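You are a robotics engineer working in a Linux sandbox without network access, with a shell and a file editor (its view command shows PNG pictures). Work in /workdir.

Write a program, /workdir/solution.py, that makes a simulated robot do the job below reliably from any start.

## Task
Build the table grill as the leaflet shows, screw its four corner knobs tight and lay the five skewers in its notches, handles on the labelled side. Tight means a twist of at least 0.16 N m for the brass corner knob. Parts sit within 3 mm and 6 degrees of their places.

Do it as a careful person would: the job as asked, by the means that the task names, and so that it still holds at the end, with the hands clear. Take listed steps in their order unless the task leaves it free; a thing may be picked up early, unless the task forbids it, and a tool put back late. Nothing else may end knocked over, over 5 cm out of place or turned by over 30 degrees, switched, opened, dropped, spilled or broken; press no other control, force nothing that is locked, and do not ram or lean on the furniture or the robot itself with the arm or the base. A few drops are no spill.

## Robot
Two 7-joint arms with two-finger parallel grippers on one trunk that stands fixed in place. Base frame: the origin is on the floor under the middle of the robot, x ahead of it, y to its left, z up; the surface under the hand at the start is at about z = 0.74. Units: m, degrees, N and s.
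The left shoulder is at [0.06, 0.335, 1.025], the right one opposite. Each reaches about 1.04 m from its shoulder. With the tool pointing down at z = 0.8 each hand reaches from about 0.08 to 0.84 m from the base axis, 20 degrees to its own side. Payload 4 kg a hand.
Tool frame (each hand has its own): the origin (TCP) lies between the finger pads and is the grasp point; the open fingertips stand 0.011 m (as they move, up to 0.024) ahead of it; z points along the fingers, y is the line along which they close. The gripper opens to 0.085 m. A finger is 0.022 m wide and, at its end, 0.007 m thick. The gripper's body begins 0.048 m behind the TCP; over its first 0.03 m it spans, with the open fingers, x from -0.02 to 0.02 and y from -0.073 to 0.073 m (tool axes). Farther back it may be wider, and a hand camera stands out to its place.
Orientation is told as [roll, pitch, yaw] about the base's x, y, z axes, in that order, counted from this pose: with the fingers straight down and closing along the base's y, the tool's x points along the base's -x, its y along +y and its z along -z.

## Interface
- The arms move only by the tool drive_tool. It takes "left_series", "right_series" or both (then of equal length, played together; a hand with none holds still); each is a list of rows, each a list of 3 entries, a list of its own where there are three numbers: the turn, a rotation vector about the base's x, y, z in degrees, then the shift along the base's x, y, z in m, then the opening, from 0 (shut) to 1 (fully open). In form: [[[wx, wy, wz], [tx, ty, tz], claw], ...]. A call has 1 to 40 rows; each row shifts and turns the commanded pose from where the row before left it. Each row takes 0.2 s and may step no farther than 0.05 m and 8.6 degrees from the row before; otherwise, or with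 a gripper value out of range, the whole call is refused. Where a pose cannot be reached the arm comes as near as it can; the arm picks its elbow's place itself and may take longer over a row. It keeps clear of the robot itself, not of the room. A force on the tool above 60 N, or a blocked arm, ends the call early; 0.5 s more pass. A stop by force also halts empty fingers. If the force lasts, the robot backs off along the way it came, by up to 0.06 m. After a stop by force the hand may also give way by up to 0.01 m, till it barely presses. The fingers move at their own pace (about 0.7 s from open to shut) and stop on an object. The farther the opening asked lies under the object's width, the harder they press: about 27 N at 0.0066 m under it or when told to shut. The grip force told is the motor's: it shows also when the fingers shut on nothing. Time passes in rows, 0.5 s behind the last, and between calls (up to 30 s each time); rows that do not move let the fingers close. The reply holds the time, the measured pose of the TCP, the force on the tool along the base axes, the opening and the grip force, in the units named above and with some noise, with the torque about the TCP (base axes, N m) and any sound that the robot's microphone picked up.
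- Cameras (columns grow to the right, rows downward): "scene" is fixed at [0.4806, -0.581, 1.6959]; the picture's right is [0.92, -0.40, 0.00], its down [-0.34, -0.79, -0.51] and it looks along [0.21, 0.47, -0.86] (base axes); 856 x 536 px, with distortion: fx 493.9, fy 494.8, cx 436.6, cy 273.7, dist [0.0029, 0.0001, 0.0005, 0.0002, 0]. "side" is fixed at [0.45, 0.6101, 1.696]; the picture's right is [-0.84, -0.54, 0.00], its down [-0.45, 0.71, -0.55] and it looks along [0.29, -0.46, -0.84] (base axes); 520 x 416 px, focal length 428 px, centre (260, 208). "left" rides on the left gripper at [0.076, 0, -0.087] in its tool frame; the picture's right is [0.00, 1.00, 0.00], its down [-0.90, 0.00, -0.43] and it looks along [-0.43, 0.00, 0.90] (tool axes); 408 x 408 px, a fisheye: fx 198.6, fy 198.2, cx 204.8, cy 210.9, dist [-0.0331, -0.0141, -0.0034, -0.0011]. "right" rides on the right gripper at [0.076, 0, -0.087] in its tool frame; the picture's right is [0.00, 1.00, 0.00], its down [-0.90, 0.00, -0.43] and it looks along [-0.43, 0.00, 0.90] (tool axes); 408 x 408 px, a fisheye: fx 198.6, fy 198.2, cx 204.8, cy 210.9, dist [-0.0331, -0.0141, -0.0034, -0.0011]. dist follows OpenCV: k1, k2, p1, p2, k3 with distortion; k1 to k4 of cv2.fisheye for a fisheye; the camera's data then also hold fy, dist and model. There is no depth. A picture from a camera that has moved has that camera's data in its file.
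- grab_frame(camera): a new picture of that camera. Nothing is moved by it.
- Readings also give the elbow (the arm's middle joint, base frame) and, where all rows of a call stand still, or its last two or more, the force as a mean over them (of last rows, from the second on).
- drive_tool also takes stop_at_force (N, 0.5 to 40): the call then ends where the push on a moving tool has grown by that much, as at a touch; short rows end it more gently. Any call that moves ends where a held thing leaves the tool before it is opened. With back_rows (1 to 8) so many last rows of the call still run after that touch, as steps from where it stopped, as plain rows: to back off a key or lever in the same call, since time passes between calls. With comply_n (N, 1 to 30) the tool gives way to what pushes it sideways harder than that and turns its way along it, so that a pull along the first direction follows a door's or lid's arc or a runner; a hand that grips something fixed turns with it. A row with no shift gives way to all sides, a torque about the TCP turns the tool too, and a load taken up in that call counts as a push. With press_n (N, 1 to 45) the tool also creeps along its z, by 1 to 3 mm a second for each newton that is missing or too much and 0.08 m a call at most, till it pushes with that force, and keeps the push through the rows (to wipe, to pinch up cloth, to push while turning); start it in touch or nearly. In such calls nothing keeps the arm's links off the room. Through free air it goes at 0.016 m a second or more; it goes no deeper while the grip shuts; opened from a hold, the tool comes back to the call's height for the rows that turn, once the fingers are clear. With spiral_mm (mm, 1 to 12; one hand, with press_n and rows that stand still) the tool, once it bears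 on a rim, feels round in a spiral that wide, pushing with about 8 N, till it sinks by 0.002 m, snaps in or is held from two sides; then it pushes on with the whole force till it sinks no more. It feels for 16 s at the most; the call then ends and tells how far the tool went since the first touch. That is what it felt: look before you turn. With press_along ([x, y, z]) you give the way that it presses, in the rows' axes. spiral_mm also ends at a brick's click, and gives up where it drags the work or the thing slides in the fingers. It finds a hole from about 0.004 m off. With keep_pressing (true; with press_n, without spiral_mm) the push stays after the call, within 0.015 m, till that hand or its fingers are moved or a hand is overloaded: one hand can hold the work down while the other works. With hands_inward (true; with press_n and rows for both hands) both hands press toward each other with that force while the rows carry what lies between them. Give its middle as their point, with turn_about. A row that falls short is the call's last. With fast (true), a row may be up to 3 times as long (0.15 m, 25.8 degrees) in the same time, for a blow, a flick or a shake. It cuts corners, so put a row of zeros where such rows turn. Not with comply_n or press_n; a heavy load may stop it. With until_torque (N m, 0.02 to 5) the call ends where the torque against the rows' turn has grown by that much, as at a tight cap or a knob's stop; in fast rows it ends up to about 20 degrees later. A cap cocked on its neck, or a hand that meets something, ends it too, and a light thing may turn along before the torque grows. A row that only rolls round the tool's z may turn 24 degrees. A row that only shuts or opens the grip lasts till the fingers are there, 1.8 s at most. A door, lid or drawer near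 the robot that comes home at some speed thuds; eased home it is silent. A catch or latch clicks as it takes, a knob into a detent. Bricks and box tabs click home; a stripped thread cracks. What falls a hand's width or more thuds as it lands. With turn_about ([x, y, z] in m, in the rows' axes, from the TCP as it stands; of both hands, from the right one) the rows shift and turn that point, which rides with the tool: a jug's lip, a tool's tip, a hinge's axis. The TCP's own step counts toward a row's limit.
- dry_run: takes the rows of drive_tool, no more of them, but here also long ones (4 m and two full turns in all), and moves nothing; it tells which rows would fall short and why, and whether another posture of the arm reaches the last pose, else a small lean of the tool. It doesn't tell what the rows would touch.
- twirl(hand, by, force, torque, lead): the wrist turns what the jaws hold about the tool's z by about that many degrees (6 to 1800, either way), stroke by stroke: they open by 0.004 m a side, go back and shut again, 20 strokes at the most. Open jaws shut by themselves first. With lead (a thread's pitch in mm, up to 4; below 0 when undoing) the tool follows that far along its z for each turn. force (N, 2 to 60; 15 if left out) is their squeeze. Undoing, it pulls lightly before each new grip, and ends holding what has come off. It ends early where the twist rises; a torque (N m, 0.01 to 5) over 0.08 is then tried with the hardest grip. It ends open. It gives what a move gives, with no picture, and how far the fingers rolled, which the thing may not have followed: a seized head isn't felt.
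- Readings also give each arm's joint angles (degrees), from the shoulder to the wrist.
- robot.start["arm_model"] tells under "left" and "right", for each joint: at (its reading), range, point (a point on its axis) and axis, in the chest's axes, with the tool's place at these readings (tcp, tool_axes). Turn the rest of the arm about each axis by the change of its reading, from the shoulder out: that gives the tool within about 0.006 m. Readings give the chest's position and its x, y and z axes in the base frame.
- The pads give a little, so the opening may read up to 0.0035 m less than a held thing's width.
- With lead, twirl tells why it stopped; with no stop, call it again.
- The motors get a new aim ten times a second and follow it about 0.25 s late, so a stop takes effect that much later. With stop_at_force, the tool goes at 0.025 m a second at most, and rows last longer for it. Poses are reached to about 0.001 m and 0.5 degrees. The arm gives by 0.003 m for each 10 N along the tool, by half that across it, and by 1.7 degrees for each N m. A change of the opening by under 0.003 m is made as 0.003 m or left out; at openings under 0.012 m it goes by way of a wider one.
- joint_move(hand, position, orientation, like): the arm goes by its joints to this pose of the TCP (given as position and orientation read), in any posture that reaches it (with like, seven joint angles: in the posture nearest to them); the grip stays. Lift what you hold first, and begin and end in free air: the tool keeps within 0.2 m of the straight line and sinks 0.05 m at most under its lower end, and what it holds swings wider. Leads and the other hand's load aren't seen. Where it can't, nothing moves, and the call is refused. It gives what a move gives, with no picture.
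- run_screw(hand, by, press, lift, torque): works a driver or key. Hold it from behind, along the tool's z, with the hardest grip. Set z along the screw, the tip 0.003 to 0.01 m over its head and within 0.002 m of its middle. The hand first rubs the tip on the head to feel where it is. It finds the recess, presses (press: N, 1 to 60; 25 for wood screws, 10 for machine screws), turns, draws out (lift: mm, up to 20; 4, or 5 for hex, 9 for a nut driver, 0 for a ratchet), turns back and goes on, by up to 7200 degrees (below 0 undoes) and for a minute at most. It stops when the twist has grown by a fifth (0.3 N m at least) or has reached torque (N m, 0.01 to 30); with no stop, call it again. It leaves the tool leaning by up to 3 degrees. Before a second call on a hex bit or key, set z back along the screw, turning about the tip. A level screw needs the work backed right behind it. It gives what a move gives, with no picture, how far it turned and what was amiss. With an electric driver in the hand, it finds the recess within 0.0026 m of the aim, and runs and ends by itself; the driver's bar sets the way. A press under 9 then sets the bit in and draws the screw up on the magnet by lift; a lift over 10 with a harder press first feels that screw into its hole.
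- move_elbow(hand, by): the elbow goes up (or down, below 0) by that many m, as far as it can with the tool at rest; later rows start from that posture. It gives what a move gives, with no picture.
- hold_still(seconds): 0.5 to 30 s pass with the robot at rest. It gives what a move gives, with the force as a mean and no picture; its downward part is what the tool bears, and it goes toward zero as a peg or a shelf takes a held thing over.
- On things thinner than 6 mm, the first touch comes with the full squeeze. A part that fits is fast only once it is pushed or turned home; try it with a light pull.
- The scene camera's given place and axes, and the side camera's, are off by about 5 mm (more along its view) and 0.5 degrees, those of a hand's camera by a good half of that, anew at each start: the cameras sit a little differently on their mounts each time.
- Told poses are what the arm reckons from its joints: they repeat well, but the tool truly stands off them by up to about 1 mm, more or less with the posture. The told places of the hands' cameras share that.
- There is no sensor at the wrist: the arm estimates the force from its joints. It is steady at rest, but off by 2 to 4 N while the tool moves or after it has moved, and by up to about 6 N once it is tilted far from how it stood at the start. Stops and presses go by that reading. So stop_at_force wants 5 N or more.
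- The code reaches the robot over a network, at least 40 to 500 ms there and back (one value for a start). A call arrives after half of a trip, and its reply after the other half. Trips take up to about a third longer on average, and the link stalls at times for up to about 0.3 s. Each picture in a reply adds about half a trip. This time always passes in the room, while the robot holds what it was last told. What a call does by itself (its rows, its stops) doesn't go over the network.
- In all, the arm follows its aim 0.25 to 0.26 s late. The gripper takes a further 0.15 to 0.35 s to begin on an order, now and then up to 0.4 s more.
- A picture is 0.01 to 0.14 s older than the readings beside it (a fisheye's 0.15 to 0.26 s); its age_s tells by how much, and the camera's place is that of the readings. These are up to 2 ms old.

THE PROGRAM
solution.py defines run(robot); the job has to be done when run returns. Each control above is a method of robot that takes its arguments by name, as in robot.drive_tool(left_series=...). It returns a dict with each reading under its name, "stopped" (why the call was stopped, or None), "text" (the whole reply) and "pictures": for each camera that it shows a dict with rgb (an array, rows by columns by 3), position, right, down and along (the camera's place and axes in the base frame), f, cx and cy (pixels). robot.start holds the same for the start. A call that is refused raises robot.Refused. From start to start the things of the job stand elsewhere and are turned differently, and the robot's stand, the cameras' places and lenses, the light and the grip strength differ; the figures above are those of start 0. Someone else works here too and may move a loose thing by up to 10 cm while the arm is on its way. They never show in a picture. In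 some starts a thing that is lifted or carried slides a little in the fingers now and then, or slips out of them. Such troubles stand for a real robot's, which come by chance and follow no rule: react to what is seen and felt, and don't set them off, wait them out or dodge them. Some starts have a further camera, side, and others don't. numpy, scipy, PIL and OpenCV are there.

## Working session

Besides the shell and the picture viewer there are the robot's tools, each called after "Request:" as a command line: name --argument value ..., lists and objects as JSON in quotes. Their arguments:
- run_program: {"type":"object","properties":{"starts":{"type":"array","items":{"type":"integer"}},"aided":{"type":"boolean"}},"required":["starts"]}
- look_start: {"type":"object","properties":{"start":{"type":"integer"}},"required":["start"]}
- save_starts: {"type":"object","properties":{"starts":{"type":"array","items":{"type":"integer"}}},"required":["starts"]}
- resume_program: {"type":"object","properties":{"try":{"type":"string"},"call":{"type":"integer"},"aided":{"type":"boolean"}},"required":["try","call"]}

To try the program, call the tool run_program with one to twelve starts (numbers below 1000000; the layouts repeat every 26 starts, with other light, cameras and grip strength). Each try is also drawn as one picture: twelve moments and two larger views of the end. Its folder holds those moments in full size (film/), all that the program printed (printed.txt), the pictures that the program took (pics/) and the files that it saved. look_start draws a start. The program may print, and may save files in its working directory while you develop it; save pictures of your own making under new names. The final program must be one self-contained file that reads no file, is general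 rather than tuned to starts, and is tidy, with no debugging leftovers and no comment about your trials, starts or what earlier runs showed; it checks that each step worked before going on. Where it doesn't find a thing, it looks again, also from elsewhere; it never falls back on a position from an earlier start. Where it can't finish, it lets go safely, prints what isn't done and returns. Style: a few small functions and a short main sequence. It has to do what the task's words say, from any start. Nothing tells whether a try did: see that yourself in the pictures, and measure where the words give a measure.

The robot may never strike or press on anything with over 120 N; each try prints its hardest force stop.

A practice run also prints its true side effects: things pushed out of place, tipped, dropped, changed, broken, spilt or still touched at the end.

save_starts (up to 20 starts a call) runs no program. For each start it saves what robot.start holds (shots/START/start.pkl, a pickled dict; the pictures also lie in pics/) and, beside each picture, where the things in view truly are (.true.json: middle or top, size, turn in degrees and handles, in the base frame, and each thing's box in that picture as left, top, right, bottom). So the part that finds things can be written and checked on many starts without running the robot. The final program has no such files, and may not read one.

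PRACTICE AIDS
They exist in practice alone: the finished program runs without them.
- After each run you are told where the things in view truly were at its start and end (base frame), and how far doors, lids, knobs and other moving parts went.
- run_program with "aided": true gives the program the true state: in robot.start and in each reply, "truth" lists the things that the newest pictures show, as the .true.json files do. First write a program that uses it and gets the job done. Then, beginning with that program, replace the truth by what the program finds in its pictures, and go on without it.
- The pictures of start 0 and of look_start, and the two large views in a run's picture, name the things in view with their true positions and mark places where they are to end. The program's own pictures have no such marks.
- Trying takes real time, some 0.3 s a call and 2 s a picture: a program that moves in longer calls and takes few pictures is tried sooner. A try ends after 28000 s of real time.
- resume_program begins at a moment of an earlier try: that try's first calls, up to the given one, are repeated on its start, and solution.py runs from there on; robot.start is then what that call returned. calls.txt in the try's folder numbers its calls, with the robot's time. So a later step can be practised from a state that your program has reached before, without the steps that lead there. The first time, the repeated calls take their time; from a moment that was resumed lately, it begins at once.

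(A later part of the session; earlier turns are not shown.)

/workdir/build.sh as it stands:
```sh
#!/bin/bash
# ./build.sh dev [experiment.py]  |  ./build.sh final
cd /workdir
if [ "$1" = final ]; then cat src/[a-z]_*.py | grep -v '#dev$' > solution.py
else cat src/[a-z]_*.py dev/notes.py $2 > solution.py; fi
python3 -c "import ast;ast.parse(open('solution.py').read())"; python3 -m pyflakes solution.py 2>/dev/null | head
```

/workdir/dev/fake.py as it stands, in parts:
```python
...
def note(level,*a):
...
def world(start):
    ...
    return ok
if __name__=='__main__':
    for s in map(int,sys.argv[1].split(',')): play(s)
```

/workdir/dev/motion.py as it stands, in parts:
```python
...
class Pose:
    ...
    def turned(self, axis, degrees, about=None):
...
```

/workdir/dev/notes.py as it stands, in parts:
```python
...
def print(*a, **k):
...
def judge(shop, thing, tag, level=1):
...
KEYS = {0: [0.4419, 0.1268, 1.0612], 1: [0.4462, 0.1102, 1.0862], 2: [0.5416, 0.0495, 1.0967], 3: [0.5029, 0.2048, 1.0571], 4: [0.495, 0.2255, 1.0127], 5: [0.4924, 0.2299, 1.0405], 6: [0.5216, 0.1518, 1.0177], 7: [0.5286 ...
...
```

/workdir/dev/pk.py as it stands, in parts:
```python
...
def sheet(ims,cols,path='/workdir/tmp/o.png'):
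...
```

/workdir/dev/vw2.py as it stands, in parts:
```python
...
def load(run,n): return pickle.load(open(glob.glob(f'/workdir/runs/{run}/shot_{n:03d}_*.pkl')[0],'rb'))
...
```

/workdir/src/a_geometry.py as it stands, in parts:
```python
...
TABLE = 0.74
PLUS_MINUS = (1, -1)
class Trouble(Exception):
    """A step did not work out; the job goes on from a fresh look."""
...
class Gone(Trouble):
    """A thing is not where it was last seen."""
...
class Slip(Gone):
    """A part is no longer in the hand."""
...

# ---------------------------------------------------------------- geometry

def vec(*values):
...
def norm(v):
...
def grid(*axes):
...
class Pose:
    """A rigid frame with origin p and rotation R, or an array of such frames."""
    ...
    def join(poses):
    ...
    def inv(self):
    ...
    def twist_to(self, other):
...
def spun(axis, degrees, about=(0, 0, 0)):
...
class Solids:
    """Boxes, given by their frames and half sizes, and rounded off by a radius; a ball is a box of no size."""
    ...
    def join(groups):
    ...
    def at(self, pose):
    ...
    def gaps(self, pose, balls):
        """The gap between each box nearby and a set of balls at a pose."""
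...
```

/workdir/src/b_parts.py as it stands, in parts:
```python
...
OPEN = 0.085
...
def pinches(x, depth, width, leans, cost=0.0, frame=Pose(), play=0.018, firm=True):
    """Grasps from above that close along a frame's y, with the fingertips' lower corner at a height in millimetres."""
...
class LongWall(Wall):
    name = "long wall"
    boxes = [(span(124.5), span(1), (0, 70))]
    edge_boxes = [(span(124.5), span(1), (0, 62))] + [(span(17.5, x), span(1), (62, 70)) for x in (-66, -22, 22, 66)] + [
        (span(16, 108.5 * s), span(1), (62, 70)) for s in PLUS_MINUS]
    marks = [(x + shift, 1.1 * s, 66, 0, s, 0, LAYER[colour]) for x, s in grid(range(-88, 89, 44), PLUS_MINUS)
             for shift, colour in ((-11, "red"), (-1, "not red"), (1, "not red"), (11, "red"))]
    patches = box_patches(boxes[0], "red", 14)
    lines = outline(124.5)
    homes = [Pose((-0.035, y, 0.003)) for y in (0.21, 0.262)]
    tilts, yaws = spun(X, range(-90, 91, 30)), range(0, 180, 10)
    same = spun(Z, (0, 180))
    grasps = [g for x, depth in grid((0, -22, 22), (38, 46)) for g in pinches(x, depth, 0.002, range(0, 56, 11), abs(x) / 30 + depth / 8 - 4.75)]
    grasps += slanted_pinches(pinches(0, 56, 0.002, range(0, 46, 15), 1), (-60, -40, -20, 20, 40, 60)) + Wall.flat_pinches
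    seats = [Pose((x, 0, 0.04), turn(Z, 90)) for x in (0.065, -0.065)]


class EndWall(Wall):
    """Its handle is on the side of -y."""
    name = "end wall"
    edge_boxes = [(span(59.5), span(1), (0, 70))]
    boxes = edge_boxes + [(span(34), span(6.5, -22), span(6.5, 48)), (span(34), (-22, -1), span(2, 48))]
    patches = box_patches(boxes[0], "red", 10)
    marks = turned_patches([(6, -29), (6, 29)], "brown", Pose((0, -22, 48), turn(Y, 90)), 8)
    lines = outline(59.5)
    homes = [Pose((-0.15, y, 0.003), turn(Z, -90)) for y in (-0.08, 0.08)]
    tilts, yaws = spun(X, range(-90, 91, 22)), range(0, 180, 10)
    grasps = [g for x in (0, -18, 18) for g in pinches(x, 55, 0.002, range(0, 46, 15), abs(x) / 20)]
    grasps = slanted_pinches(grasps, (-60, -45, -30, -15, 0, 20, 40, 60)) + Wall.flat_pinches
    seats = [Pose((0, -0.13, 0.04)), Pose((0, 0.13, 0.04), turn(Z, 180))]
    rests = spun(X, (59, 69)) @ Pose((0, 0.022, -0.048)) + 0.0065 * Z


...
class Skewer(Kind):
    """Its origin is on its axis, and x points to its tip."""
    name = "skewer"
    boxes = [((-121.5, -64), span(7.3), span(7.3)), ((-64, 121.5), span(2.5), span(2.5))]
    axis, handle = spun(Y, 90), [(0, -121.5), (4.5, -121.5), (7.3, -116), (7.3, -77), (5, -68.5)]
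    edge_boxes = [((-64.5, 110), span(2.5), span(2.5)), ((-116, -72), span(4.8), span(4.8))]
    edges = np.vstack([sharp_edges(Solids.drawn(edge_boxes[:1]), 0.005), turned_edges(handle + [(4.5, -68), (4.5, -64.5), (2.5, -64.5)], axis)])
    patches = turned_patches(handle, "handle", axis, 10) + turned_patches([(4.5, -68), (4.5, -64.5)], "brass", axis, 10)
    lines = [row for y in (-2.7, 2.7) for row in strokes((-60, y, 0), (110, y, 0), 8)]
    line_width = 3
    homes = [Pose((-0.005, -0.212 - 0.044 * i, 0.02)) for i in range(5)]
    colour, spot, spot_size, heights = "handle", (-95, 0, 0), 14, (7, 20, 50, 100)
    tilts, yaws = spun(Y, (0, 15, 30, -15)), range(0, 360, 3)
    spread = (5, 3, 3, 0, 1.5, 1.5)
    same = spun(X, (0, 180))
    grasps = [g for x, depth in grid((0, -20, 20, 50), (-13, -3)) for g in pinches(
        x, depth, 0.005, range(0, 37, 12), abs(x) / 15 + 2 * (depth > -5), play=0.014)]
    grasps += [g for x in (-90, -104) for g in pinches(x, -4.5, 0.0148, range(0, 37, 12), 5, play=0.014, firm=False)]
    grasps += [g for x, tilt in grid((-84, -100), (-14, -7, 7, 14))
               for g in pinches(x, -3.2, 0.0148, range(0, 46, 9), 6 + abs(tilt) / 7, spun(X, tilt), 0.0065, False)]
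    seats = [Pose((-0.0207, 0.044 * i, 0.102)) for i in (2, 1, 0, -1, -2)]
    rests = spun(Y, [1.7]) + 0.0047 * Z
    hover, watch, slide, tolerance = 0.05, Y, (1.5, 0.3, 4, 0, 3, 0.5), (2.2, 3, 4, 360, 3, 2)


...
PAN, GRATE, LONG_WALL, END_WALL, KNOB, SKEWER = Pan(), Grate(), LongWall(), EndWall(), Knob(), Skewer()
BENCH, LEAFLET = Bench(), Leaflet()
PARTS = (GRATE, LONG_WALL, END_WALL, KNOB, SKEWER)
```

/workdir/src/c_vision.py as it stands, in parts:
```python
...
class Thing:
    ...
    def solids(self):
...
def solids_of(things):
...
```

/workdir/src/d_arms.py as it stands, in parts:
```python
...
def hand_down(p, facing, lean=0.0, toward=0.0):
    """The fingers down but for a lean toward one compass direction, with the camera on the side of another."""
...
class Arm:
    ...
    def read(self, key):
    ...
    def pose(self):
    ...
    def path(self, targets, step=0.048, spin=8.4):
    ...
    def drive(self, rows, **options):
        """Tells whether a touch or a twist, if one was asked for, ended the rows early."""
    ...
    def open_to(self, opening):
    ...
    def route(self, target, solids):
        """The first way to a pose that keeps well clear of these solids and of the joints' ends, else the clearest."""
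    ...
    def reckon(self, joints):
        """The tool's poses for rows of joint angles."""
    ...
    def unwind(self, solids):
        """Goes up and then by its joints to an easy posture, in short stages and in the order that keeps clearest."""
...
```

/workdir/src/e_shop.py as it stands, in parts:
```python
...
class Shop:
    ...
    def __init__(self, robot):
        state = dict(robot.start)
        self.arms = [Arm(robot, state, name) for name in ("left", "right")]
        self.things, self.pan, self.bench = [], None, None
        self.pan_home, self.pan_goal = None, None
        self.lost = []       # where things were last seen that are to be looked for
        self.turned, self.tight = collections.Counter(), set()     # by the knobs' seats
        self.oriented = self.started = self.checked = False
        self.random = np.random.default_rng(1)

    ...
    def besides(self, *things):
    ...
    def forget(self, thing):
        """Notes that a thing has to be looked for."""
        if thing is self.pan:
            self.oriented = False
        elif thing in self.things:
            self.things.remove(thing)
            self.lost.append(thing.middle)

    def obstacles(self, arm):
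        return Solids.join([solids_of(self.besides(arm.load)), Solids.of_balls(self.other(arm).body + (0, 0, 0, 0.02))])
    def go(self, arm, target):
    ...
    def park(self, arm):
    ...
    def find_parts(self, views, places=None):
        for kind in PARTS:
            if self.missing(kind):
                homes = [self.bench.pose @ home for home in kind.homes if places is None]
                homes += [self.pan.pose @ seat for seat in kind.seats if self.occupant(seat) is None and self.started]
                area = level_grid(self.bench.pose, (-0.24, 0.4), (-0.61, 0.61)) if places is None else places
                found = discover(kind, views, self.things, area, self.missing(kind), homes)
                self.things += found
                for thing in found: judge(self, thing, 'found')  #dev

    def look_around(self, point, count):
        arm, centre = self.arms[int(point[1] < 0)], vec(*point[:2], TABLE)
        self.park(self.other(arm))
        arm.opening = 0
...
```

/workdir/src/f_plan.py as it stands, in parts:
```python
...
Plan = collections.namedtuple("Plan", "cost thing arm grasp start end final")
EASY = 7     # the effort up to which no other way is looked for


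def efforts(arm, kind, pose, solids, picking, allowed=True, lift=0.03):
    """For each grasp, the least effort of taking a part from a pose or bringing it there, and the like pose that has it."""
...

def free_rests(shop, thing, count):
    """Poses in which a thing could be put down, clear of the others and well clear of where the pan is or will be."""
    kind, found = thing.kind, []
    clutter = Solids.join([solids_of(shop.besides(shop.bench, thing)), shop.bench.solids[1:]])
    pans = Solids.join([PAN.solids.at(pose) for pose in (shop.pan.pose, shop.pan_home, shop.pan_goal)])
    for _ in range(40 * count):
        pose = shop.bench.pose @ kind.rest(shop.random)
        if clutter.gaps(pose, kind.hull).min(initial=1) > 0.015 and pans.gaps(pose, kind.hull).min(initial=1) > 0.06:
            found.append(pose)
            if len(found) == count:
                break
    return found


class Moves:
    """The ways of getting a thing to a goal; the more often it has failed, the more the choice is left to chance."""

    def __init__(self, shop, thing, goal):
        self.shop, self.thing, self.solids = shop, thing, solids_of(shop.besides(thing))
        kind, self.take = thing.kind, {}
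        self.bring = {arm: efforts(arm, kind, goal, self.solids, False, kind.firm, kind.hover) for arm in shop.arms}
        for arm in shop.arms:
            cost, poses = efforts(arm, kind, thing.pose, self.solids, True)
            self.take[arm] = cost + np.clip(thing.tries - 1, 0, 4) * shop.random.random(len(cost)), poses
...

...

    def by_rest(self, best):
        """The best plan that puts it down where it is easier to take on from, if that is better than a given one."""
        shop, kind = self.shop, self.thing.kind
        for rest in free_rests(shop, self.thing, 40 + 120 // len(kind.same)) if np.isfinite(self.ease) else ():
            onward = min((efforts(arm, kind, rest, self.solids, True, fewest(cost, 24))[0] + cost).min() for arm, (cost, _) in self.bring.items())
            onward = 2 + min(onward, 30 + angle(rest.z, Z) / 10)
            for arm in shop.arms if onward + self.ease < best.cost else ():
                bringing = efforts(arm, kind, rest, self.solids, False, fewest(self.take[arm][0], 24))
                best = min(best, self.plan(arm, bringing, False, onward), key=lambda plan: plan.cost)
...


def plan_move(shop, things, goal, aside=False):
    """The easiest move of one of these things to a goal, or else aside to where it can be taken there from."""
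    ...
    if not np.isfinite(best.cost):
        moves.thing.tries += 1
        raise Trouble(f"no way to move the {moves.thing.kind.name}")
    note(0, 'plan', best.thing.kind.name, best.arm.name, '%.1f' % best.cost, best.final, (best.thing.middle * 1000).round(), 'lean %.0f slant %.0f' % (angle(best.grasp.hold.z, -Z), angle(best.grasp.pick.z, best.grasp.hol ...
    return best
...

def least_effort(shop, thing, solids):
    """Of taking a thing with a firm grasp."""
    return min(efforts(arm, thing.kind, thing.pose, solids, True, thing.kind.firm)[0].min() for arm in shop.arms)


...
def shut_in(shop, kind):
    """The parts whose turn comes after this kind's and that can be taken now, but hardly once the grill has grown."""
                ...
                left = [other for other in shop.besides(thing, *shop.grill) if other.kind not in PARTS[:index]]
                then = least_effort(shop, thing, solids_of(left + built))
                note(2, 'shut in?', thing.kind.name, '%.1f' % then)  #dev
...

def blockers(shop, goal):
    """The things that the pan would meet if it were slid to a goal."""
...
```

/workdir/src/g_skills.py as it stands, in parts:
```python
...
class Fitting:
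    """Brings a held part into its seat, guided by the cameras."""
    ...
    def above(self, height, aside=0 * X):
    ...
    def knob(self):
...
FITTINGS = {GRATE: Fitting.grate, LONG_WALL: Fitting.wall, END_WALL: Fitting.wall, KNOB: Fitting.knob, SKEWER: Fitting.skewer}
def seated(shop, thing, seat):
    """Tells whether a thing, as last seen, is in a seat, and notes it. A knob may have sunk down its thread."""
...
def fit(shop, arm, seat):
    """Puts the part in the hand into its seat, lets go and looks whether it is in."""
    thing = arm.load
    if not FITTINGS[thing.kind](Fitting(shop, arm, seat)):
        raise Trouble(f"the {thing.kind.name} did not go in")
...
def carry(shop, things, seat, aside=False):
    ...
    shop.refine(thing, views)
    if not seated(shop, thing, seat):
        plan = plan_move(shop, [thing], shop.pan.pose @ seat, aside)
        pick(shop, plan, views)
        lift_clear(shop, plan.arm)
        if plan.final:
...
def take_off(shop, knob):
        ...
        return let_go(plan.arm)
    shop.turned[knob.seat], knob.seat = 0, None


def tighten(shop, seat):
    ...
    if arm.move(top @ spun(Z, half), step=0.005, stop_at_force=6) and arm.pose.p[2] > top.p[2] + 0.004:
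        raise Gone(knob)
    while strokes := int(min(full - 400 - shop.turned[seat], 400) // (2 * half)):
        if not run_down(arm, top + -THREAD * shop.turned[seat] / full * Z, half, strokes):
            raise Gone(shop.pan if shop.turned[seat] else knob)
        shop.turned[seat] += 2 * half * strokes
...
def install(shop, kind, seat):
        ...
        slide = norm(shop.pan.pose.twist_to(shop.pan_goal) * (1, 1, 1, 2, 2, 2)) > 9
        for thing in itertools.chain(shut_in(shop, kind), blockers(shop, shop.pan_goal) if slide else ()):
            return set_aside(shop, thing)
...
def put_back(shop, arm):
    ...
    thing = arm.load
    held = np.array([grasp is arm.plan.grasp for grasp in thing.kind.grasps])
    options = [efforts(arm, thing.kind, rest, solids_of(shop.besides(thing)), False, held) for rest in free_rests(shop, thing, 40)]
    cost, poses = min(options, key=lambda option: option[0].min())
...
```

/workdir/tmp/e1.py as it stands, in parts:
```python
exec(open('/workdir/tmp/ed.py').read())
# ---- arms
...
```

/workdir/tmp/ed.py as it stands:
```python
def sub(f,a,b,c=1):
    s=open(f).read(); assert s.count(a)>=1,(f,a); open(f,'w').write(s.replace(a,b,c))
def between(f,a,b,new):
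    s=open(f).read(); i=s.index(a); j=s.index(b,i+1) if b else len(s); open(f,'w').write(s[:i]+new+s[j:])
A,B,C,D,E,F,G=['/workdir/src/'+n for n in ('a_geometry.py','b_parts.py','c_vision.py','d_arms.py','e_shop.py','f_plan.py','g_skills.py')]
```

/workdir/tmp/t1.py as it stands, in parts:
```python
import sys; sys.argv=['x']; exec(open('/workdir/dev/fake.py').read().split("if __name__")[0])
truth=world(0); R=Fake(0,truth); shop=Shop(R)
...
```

```bash
cd /workdir && cat tmp/f1.txt tmp/f2.txt | grep -v "^   " | cut -c1-200 | tail -30; cat > tmp/lay.py <<'E'
import sys; A_=sys.argv[1]; sys.argv=['x']; exec(open('/workdir/dev/fake.py').read().split("if __name__")[0])
ims=[]
COL={'pan':(90,90,90),'grate':(0,0,0),'long wall':(0,0,255),'end wall':(0,0,160),'knob':(0,180,220),'skewer':(200,80,0),'bench':(120,170,200),'leaflet':(0,160,0)}
for s in map(int,A_.split(',')):
    im=np.full((360,640,3),255,np.uint8); px=lambda p:np.c_[320-p[:,1]*480+0,350-(p[:,0]-0.44)*480].round().astype(np.int32)
    for t in world(s):
        so=t.solids
        for f,h in zip(so.frames,so.half):
            if t.kind is LEAFLET: h=h*(1,1,0); f=t.pose@Pose((0,0.16,0))
            cv2.polylines(im,[cv2.convexHull(px(f@(h*grid(*[PLUS_MINUS]*3))))],True,COL[t.kind.name],1)
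    cv2.putText(im,str(s),(5,20),0,0.7,(0,0,0),2); cv2.line(im,(320,340),(320,359),(0,0,0)); ims.append(im)
sheet(ims,2)
E
python3 tmp/lay.py 6,15,16,19,20,17
```

```text
0 ok t1351 c44 relays 0 slides 0 maxcost 7.0
1 ok t1353 c61 relays 0 slides 0 maxcost 5.8
2 ok t1416 c69 relays 2 slides 0 maxcost 5.2
3 ok t1377 c71 relays 1 slides 0 maxcost 7.6
4 ok t1371 c59 relays 1 slides 0 maxcost 7.0
5 ok t1378 c73 relays 1 slides 0 maxcost 7.0
6 FAILED t1272 c46 relays 0 slides 0 maxcost 4.6
7 ok t1453 c61 relays 2 slides 1 maxcost 6.1
8 ok t1406 c53 relays 2 slides 0 maxcost 7.0
13 ok t1378 c52 relays 1 slides 0 maxcost 7.0
14 ok t1371 c59 relays 1 slides 0 maxcost 7.6
15 FAILED t1525 c107 relays 9 slides 0 maxcost 7.6
16 FAILED t1340 c60 relays 2 slides 0 maxcost 9.2
17 ok t1409 c71 relays 2 slides 0 maxcost 7.6
18 ok t1404 c88 relays 2 slides 0 maxcost 5.5 HITS {('end wall', 'right', 'knob', 270): -13.3}
19 ok t1379 c64 relays 1 slides 0 maxcost 5.3
20 FAILED t1302 c48 relays 1 slides 0 maxcost 5.1
```

View /workdir/tmp/o.png

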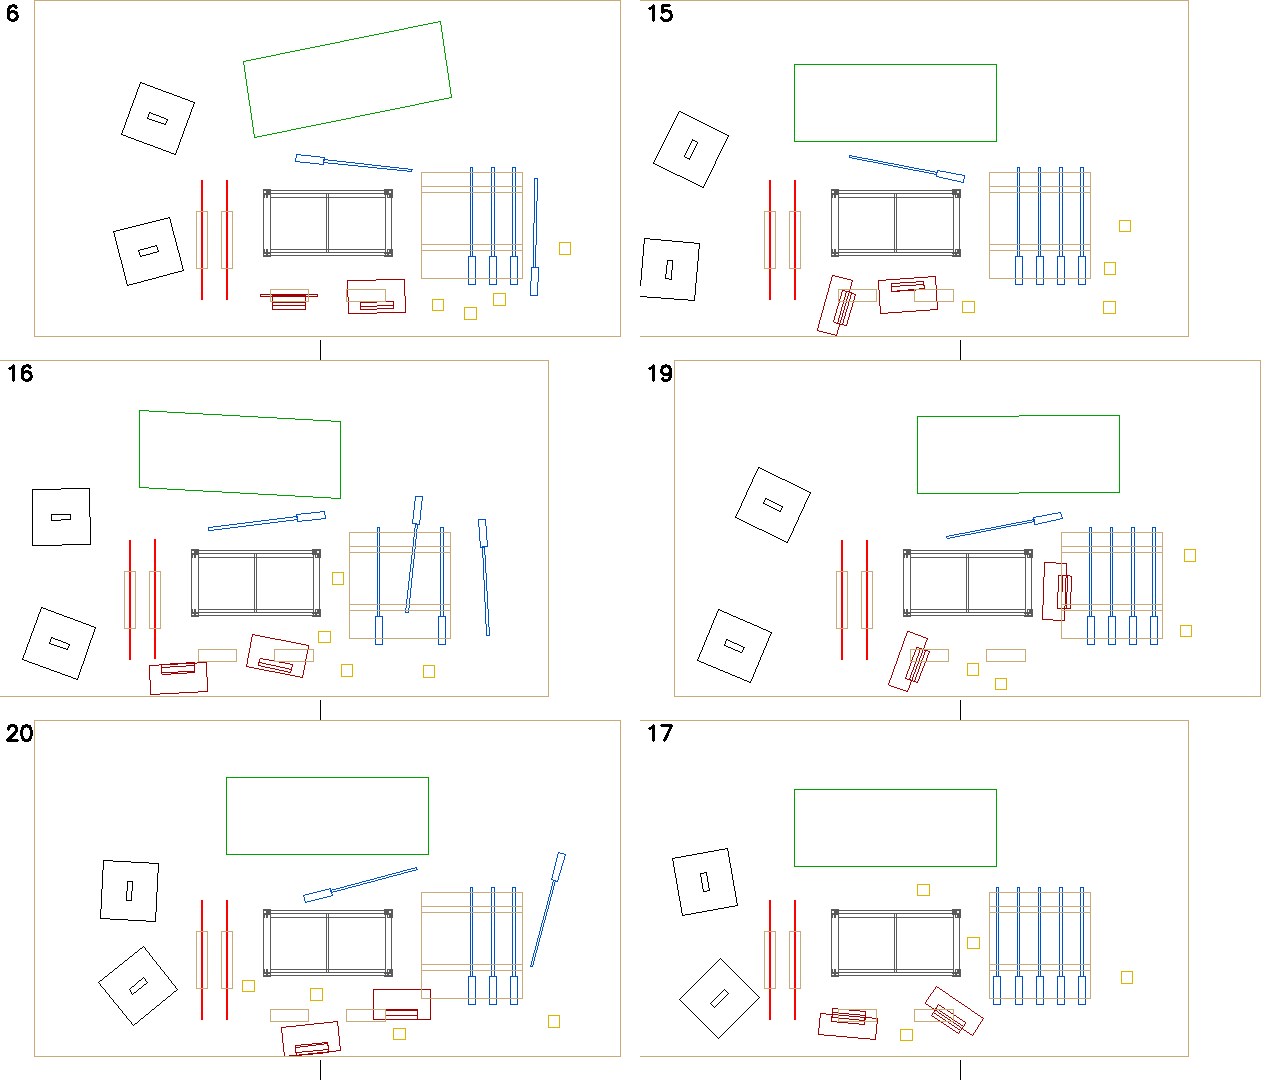

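```bash
cd /workdir && cat tmp/f1.txt tmp/f2.txt | grep -A3 "^\(9\|1[012]\|2[1-5]\) " | cut -c1-200; cat > tmp/e2.py <<'E'
exec(open('/workdir/tmp/ed.py').read())
sub(B,'''    grasps += [g for x in (-90, -104) for g in pinches(x, -4.5,''','''    grasps += [g._replace(pick=spun(X, tilt) @ g.hold) for x, tilt in grid((0, -20, 20), (-14, -7, 7, 14))
               for g in pinches(x, -2.5, 0.005, range(0, 46, 9), 3 + abs(x) / 15 + abs(tilt) / 7, play=0.008)]
    grasps += [g for x in (-90, -104) for g in pinches(x, -4.5,''')
sub(F,'''def least_effort(shop, thing, solids):
    """Of taking a thing with a firm grasp."""
    return min(efforts(arm, thing.kind, thing.pose, solids, True, thing.kind.firm)[0].min() for arm in shop.arms)
''','''def least_effort(shop, thing, solids, allowed=True):
    """Of taking a thing."""
    return min(efforts(arm, thing.kind, thing.pose, solids, True, allowed)[0].min() for arm in shop.arms)
''')
sub(F,"then = least_effort(shop, thing, solids_of(left + built))","then = least_effort(shop, thing, solids_of(left + built), thing.kind.firm)")
E
python3 tmp/e2.py; (D=2 python3 dev/fake.py 15 > tmp/f1.txt 2>&1 &) ; D=2 timeout 570 python3 dev/fake.py 18,6,16,20 > tmp/f2.txt 2>&1; grep -v "travel\|line up\|gap\|feet\|strokes\|knob height\|misfit" tmp/f1.txt | cut -c1-150 | head -70;  grep "HIT\|shut in\|^[0-9]" tmp/f2.txt | cut -c1-200 | uniq -f2 | head -60
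```

```text
9 ok t1394 c59 relays 1 slides 0 maxcost 7.0
       1192 c 48 drawn out [  0. -15.   0.]
13 ok t1378 c52 relays 1 slides 0 maxcost 7.0
14 ok t1371 c59 relays 1 slides 0 maxcost 7.6
   70 c  1 shut in? end wall 0.0
   70 c  1 shut in? end wall inf
   70 c  4 plan end wall right 4.5 False [555. 109. 764.] lean 15 slant 58 [ 597. -350.  741.]
   81 c  7 plan end wall right 4.5 False [555. 109. 764.] lean 15 slant 58 [ 590. -351.  741.]
  106 c  8 shut in? end wall 0.0
  106 c  8 shut in? skewer inf
  10611 ok t1379 c60 relays 1 slides 0 maxcost 5.2
12 ok t1366 c67 relays 1 slides 0 maxcost 7.0
  116 c 15 plan skewer left 20.7 False [803.  19. 748.] lean 18 slant 13 [508. 565. 745.]
  144 c 17 shut in? end wall 0.0
  144 c 17 plan grate left 0.3 True [608. 607. 746.] lean 10 slant 0 
  149 c 17 plan grate left 0.3 True [608. 607. 746.] lean 10 slant 0 
  180 c 18 shut in? end wall 0.0
  180 c 18 plan grate left 4.3 True [859. 561. 746.] lean 30 slant 0 
  189 c 19 plan grate left 4.3 True [859. 561. 746.] lean 30 slant 0 
  220 c 20 shut in? end wall 0.0
  220 c 21 plan long wall left 7.6 True [670. 345. 778.] lean 44 slant 0 
  228 c 22 plan long wall left 7.6 True [670. 345. 778.] lean 44 slant 0 
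  282 c 25 shut in? end wall 0.0
  282 c 25 plan long wall left 0.1 True [670. 397. 778.] lean 0 slant 0 
  288 c 26 plan long wall left 0.1 True [670. 397. 778.] lean 0 slant 0 
  338 c 27 plan end wall left 0.3 True [534. 262. 769.] lean 15 slant 0 
  345 c 27 plan end wall left 0.3 True [534. 262. 769.] lean 15 slant 0 
  391 c 31 plan end wall right 41.8 False [ 588. -381.  757.] lean 15 slant 14 [ 858. -357.  741.]
  401 c 34 plan end wall right 38.1 False [ 588. -381.  761.] lean 0 slant 0 [ 829. -346.  741.]
  424 c 37 plan end wall right 40.2 False [ 808. -368.  757.] lean 30 slant 51 [ 847. -352.  741.]
  431 c 40 !! While fitting end wall 2: no way to move the end wall.
  431 c 42 plan end wall right 38.0 False [ 808. -368.  761.] lean 0 slant 0 [ 868. -344.  741.]
  437 c 45 plan end wall right 38.3 False [ 808. -368.  761.] lean 0 slant 0 [ 558. -359.  741.]
  456 c 47 plan end wall right 39.7 False [ 554. -389.  757.] lean 15 slant 14 [ 825. -377.  741.]
  463 c 50 plan end wall right 38.2 False [ 554. -389.  761.] lean 15 slant 0 [ 605. -353.  741.]
  484 c 52 plan end wall right 40.0 False [ 611. -382.  757.] lean 0 slant 15 [ 613. -360.  750.]
  491 c 55 plan end wall right 38.7 False [ 611. -382.  761.] lean 30 slant 0 [ 823. -359.  741.]
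  513 c 58 plan end wall right 38.5 False [ 819. -388.  757.] lean 15 slant 14 [ 807. -322.  741.]
  520 c 61 plan end wall right 38.7 False [ 819. -388.  761.] lean 30 slant 0 [ 823. -296.  741.]
  541 c 64 !! While fitting end wall 2: no way to move the end wall.
  541 c 66 plan end wall right 38.4 False [ 821. -326.  757.] lean 15 slant 14 [ 576. -356.  741.]
  549 c 69 plan end wall right 38.4 False [ 821. -326.  761.] lean 15 slant 14 [ 592. -363.  741.]
  570 c 71 plan end wall right 38.2 False [ 587. -392.  757.] lean 15 slant 0 [ 595. -347.  741.]
  578 c 74 !! While fitting end wall 2: no way to move the end wall.
  578 c 76 plan end wall right 38.0 False [ 587. -392.  761.] lean 0 slant 0 [ 890. -366.  741.]
  583 c 79 plan end wall right 38.1 False [ 587. -392.  761.] lean 15 slant 0 [ 796. -310.  741.]
  603 c 82 plan end wall right 38.5 False [ 790. -340.  757.] lean 15 slant 0 [ 545. -366.  741.]
  611 c 85 plan end wall right 39.3 False [ 790. -340.  761.] lean 30 slant 13 [ 853. -330.  741.]
  632 c 88 plan end wall right 39.1 False [ 850. -360.  757.] lean 15 slant 29 [ 838. -364.  741.]
  638 c 91 !! While fitting end wall 2: no way to move the end wall.
  638 c 93 plan end wall right 38.8 False [ 850. -360.  761.] lean 30 slant 0 [ 852. -330.  741.]
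  644 c 95 plan end wall right 39.1 False [ 850. -360.  761.] lean 15 slant 29 [ 841. -356.  741.]
  664 c 98 plan end wall right 38.7 False [ 827. -383.  757.] lean 0 slant 15 [ 867. -328.  741.]
  671 c101 plan end wall right 42.8 False [ 827. -383.  761.] lean 0 slant 15 [ 844. -384.  741.]
  694 c104 plan end wall right 8.0 False [ 815. -390.  757.] lean 30 slant 26 [ 592. -435.  741.]
  701 c107 plan end wall right 6.1 False [ 815. -390.  761.] lean 30 slant 26 [ 543. -426.  741.]
  725 c107 HIT ('hand', 'right', 'skewer', 720) -5.7 [ 567. -348.  787.] [ 605. -253.  760.] ['carry', 'put_down', 'let_go']
  726 c108 plan end wall left 1.7 True [ 557. -400.  757.] lean 15 slant 14 
  736 c108 plan end wall left 1.6 True [ 557. -400.  761.] lean 15 slant 14 
  787 c112 plan knob left 1.4 True [531. -17. 752.] lean 16 slant 0 
  795 c114 plan knob left 1.4 True [531. -17. 752.] lean 16 slant 0 
  833 c115 tighten left 120 4
  962 c116 twirl 1680 rose None 
  964 c117 plan knob right 1.7 True [ 611. -311.  752.] lean 24 slant 0 
  974 c118 plan knob right 1.7 True [ 611. -311.  752.] lean 24 slant 0 
 1009 c119 tighten left 36 16
 1139 c120 twirl 1728 rose None 
 1142 c121 plan knob left 1.7 True [ 530. -310.  752.] lean 24 slant 0 
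 1150 c122 plan knob left 1.7 True [ 530. -310.  752.] lean 24 slant 0 
 1188 c124 tighten left 84 0
 1307 c124 twirl 1680 rose None 
 1309 c125 plan knob right 1.3 True [ 699. -343.  752.] lean 10 slant 0 
 1318 c126 plan knob right 1.3 True [ 699. -343.  752.] lean 10 slant 0 
 1354 c127 tighten left 120 0
   69 c  1 shut in? end wall 0.2
   69 c  1 shut in? end wall 0.6
   69 c  2 shut in? knob 2.1
   69 c  3 shut in? knob 1.1
   69 c  3 shut in? skewer inf
  101 c  9 shut in? end wall 0.2
  101 c  9 shut in? end wall 0.6
  101 c 10 shut in? knob 2.1
  101 c 10 shut in? knob 1.1
  140 c 12 shut in? end wall 0.2
  140 c 12 shut in? end wall 0.6
  140 c 12 shut in? knob 2.1
  140 c 13 shut in? knob 1.1
  180 c 15 shut in? end wall 0.2
  180 c 15 shut in? end wall 0.6
  180 c 16 shut in? knob 2.1
  180 c 16 shut in? knob 1.1
  242 c 19 shut in? end wall 0.2
  242 c 19 shut in? end wall 0.6
  242 c 19 shut in? knob 2.1
  242 c 20 shut in? knob 1.1
  304 c 23 shut in? knob 2.1
  304 c 24 shut in? knob 1.1
  321 c 24 HIT ('end wall', 'right', 'knob', 300) -10.8 [ 578. -172.  792.] [ 596. -136.  752.] ['install', 'carry', 'pick']
  322 c 24 HIT ('end wall', 'right', 'knob', 300) -13.3 [ 578. -172.  797.] [ 596. -136.  752.] ['install', 'carry', 'lift_clear']
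  322 c 24 HIT ('end wall', 'right', 'knob', 300) -5.6 [ 578. -172.  806.] [ 596. -136.  752.] ['install', 'carry', 'lift_clear']
  365 c 26 shut in? knob 2.1
  365 c 26 shut in? knob 1.1
18 ok t1412 c71 relays 2 slides 0 maxcost 5.5 HITS {('end wall', 'right', 'knob', 300): -13.3}
   69 c  1 shut in? end wall 0.0
   69 c  2 shut in? end wall 0.3
   69 c  2 shut in? skewer inf
  102 c  9 shut in? end wall 0.0
  102 c  9 shut in? end wall 0.3
  144 c 11 shut in? end wall 0.0
  144 c 11 shut in? end wall 0.3
  185 c 13 shut in? end wall 0.0
  185 c 13 shut in? end wall 0.3
  248 c 16 shut in? end wall 0.0
  248 c 16 shut in? end wall 0.3
6 ok t1390 c59 relays 1 slides 0 maxcost 5.2
   70 c  1 shut in? end wall 0.4
   70 c  1 shut in? end wall 0.2
   70 c  2 shut in? knob 1.3
   70 c  3 shut in? knob 1.5
   70 c  3 shut in? skewer inf
   99 c 10 shut in? end wall 0.4
   99 c 10 shut in? end wall 0.2
   99 c 10 shut in? knob 1.3
   99 c 11 shut in? knob 1.5
  136 c 12 shut in? end wall 0.4
  136 c 13 shut in? end wall 0.2
  136 c 13 shut in? knob 1.3
  136 c 14 shut in? knob 1.5
  175 c 15 shut in? end wall 0.4
  175 c 15 shut in? end wall 0.2
  175 c 15 shut in? knob 1.3
  175 c 16 shut in? knob 1.5
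  237 c 22 shut in? end wall 0.4
  237 c 22 shut in? end wall 0.2
```

```bash
cd /workdir && grep "^[0-9]" tmp/f1.txt tmp/f2.txt | cut -c1-150; pkill -f fake.py; cat > tmp/e2.py <<'E'
exec(open('/workdir/tmp/ed.py').read())
between(F,'def free_rests','class Moves','''def free_rests(shop, thing):
    """Poses in which a thing could be put down, clear of the others and well clear of where the pan is or will be."""
    kind = thing.kind
    clutter = Solids.join([solids_of(shop.besides(shop.bench, thing)), shop.bench.solids[1:]])
    pans = Solids.join([PAN.solids.at(pose) for pose in (shop.pan.pose, shop.pan_home, shop.pan_goal)])
    for _ in range(10000):
        pose = shop.bench.pose @ kind.rest(shop.random)
        if clutter.gaps(pose, kind.hull).min(initial=1) > 0.015 and pans.gaps(pose, kind.hull).min(initial=1) > 0.06:
            yield pose


''')
sub(F,'''        shop, kind = self.shop, self.thing.kind
        for rest in free_rests(shop, self.thing, 40 + 120 // len(kind.same)) if np.isfinite(self.ease) else ():
            onward''','''        shop, kind = self.shop, self.thing.kind
        enough = 40 + 120 // len(kind.same)
        for count, rest in enumerate(free_rests(shop, self.thing) if np.isfinite(self.ease) else ()):
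            if count > enough * (1 if best.cost < HOPELESS else 6):
                break
            onward''')
sub(F,"min(onward, 30 + angle","min(onward, HOPELESS + angle")
sub(F,"EASY = 7     # the effort up to which no other way is looked for\n","EASY = 7         # the effort up to which no other way is looked for\nHOPELESS = 30    # the effort that stands for not yet knowing how to go on\n")
sub(F,'''        moves.thing.tries += 1
        raise Trouble(f"no way to move the {moves.thing.kind.name}")
''','''        raise OutOfReach(moves.thing)
''')
sub(F,'''def blockers(shop, goal):''','''def crowding(shop, things):
    """The loose parts close by these things, if none of these can be taken as it is."""
    if all(np.isinf(least_effort(shop, thing, solids_of(shop.besides(thing)))) for thing in things):
        for other in shop.besides(*things, *shop.grill):
            if other.kind in PARTS and other.tries < 3 and solids_of(things).gaps(other.pose, other.kind.hull).min(initial=1) < 0.04:
                yield other


def blockers(shop, goal):''')
sub(A,'''# ---------------------------------------------------------------- geometry''','''class OutOfReach(Gone):
    """A part can't be moved from where it seems to be."""

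    def __str__(self):
        return f"there is no way to move the {self.args[0].kind.name}"


# ---------------------------------------------------------------- geometry''')
sub(G,"for rest in free_rests(shop, thing, 40)]","for rest in rests]")
sub(G,'''    held = np.array([grasp is arm.plan.grasp for grasp in thing.kind.grasps])
''','''    held, rests = np.array([grasp is arm.plan.grasp for grasp in thing.kind.grasps]), itertools.islice(free_rests(shop, thing), 60)
''')
sub(G,"itertools.chain(shut_in(shop, kind), blockers","itertools.chain(crowding(shop, loose), shut_in(shop, kind), blockers")
sub(G,'''    if not seated(shop, thing, seat):
        plan = plan_move(shop, [thing]''','''    if not seated(shop, thing, seat):
        if thing.kind is KNOB and any(shop.turned[stud] and norm(shop.pan.pose @ stud.p - thing.pose.p) < 0.015 for stud in KNOB.seats):
            raise Gone(shop.pan)
        plan = plan_move(shop, [thing]''')
E
python3 tmp/e2.py; grep -n "tries" src/*.py
```

```text
tmp/f1.txt:12 ok t1366 c67 relays 1 slides 0 maxcost 7.0
tmp/f1.txt:15 ok t1758 c146 relays 14 slides 0 maxcost 7.6 HITS {('hand', 'right', 'skewer', 720): -5.7}
tmp/f2.txt:18 ok t1412 c71 relays 2 slides 0 maxcost 5.5 HITS {('end wall', 'right', 'knob', 300): -13.3}
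tmp/f2.txt:6 ok t1390 c59 relays 1 slides 0 maxcost 5.2
tmp/f2.txt:16 ok t1438 c82 relays 3 slides 0 maxcost 7.6
tmp/f2.txt:20 ok t1477 c61 relays 2 slides 0 maxcost 5.2
src/c_vision.py:331:        self.tries = 0       # how often it has been gone for
src/d_arms.py:190:        """Goes to a pose; where the arm sticks it tries more slowly, and at last from a fresh posture."""
src/f_plan.py:46:            self.take[arm] = cost + np.clip(thing.tries - 1, 0, 4) * shop.random.random(len(cost)), poses
src/f_plan.py:73:        moves.direct.cost, EASY + 3 + moves.ease) + moves.thing.tries + 8 * norm(moves.thing.middle - shop.pan.pose.p))
src/f_plan.py:108:            if thing.tries < 3 and solids_of(built).gaps(thing.pose, thing.kind.hull).min(initial=1) < 0.1:
src/f_plan.py:120:            if other.kind in PARTS and other.tries < 3 and solids_of(things).gaps(other.pose, other.kind.hull).min(initial=1) < 0.04:
src/g_skills.py:195:    thing.tries += 1
src/g_skills.py:209:        thing.tries -= 2 - aside
src/g_skills.py:250:        cost += min(knob.tries, 3) * shop.random.random(len(cost))
src/g_skills.py:286:    knob.tries += 1
src/g_skills.py:392:    shop, tries, troubled = Shop(robot), collections.Counter(), False
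src/g_skills.py:396:        tries[name] += 1
src/g_skills.py:397:        if tries[name] > 24:
```

```bash
cd /workdir && cat > tmp/e2.py <<'E'
exec(open('/workdir/tmp/ed.py').read())
sub(G,'''        if thing.kind is KNOB and any(shop.turned[stud] and norm(shop.pan.pose @ stud.p - thing.pose.p) < 0.015 for stud in KNOB.seats):
''','''        if shop.turned[seat] and thing.pose.p[2] > TABLE + 0.1:
''')
sub(G,"raise Gone(shop.pan if shop.turned[seat] else knob)","raise Gone(knob)")
sub(G,'''    thing = arm.load
    if not FITTINGS''','''    thing, shop.turned[seat] = arm.load, 0
    if not FITTINGS''')
sub(G,"    shop.turned[knob.seat], knob.seat = 0, None\n","    knob.seat = None\n")
sub(F,'''        raise OutOfReach(moves.thing)
''','''        moves.thing.tries += 1
        raise OutOfReach(moves.thing)
''')
sub(E,'''            self.lost.append(thing.middle)
''','''            self.lost.append(thing.middle)
            self.former_tries[thing.kind] = thing.tries
''')
sub(E,'''        self.lost = []       # where things were last seen that are to be looked for
''','''        self.lost = []       # where things were last seen that are to be looked for
        self.former_tries = collections.Counter()
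''')
sub(E,'''                self.things += found
                for thing in found: judge(self, thing, 'found')  #dev
''','''                for thing in found:
                    thing.tries = self.former_tries[kind]
                    self.things.append(thing)
                    judge(self, thing, 'found')  #dev
''')
E
python3 tmp/e2.py
cat > dev/x23.py <<'E'

_undone, _fit, _shut_in = undone, fit, shut_in
EX = dict(key=None, drops=collections.Counter())
MIX = {1: 'K', 10: 'K', 24: 'K', 15: 'LS', 19: 'LS', 7: 'LS', 0: 'k', 4: 'k', 8: 'L', 9: 'E', 5: 'GS', 20: 'LS'}
DROPS = {0: {KNOB: 5}, 4: {KNOB: 5}, 8: {LONG_WALL: 2}, 9: {END_WALL: 3}, 5: {GRATE: 2, SKEWER: 3}}
def undone(shop):
    if EX['key'] is None:
        EX['key'] = min(KEYS, key=lambda k: norm(vec(*KEYS[k]) - shop.arms[0].read('position')))
    mix = MIX[EX['key']]; words = {'K': 'knob', 'k': 'fitting knob', 'L': 'long', 'S': 'skewer', 'E': 'end', 'G': 'grate'}
    if EX['key'] == 5: mix = 'GS'
    if shop.arms[0].state['time'] > 850: return {}
    return {n: s for n, s in _undone(shop).items() if 'finding' in n or any(words[m] in n for m in mix)}
def shut_in(shop, kind):
    return [t for t in _shut_in(shop, kind) if t.kind is SKEWER] if MIX[EX['key']] == 'LS' else []
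def plan_slide(shop, kind, seat, old=plan_slide):
    return old(shop, kind, seat) if kind in (GRATE, LONG_WALL) else shop.pan.pose
def fit(shop, arm, seat):
    thing = arm.load
    if EX['drops'][thing.kind] < DROPS.get(EX['key'], {}).get(thing.kind, 0):
        EX['drops'][thing.kind] += 1
        f = Fitting(shop, arm, seat)
        rows = arm.rows(arm.path(arm.route(f.above(thing.kind.hover) @ arm.hold, shop.obstacles(arm))))
        n = min(len(rows) - 1, 2 + 2 * (EX['drops'][thing.kind] % 3))
        rows = rows[:n] + [[r[0], r[1], (arm.gap + 0.015) / OPEN] for r in rows[n:n + 3]]
        arm.opening = arm.gap + 0.015
        arm.drive(rows)
        thing.pose, arm.load = arm.pose @ arm.hold.inv(), None
        note(0, 'STAGED DROP', thing.kind.name, (thing.middle * 1000).round())
        arm.open_to(0)
        raise Slip(thing)
    return _fit(shop, arm, seat)
def withdraw(shop, old=withdraw):
    old(shop)
    if EX['key'] in (0, 20):
        arm = shop.arms[EX['key'] == 20]
        shop.go(arm, hand_down((0.62, 0.2 * arm.side, 0.98), 100, 20, 0))
        note(0, 'before', arm.read('joint angles'), arm.pose.twist_to(arm.reckon(np.array([arm.read('joint angles')]))[0]))
        arm.unwind(shop.obstacles(arm))
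        note(0, 'after', arm.read('joint angles'), arm.pose.twist_to(arm.reckon(np.array([arm.read('joint angles')]))[0]))
        shop.park(arm)
E
./build.sh dev dev/x23.py; (python3 dev/fake.py 15 > tmp/f1.txt 2>&1 &); python3 dev/fake.py 10,24 | cut -c1-200; cat tmp/f1.txt | cut -c1-200; grep -n "arm_model" src/*.py; python3 - <<'E'
import pickle
s=pickle.load(open('/workdir/shots/0/start.pkl','rb')); print(s.keys()); print(s['arm_model']['left'])
E
```

```text
10 ok t1496 c66 relays 3 slides 1 maxcost 5.1
        690 c 37 drawn out [  0. -15.   0.]
24 ok t1591 c91 relays 5 slides 1 maxcost 6.1
       1503 c 83 drawn out [ -7.5  -12.99   0.  ]
15 ok t1482 c108 relays 4 slides 0 maxcost 7.6
src/d_arms.py:204:        model, pose = self.state["arm_model"][self.name], Pose(self.state["chest position"], np.transpose(self.state["chest axes"]))
dict_keys(['stopped', 'text', 'time', 'left_position', 'left_orientation', 'left_force', 'left_ft_torque', 'left_finger_gap', 'left_grip_force', 'left_joint angles', 'left_elbow', 'right_position', 'right_orientation', 'right_force', 'right_ft_torque', 'right_finger_gap', 'right_grip_force', 'right_joint angles', 'right_elbow', 'chest position', 'chest axes', 'pictures', 'arm_model'])
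{'at': [-1.67, 22.45, -43.95, 82.24, 15.52, 81.5, 137.72], 'range': [[-175.0, 175.0], [-126.0, 126.0], [-175.0, 175.0], [2.0, 145.0], [-175.0, 175.0], [-117.0, 117.0], [-175.0, 175.0]], 'point': [[0.06, 0.33, -0.1284], [0.0598, 0.3354, 0.0], [0.14, 0.3441, 0.1944], [0.2163, 0.3417, 0.3906], [0.3646, 0.1981, 0.3615], [0.4419, 0.1273, 0.3458], [0.4418, 0.1271, 0.1784]], 'axis': [[0.0, 0.0, -1.0], [-0.0291, 0.9996, 0.0], [0.3817, 0.0111, 0.9242], [0.6202, 0.7383, -0.2651], [0.7306, -0.6667, -0.1476], [0.674, 0.7387, -0.0004], [-0.0001, -0.0005, -1.0]], 'slides': [False, False, False, False, False, False, False], 'tcp': [0.4418, 0.127, 0.0363], 'tool_axes': [[-1.0, 0.0018, 0.0001], [0.0018, 1.0, -0.0005], [-0.0001, -0.0005, -1.0]]}
```

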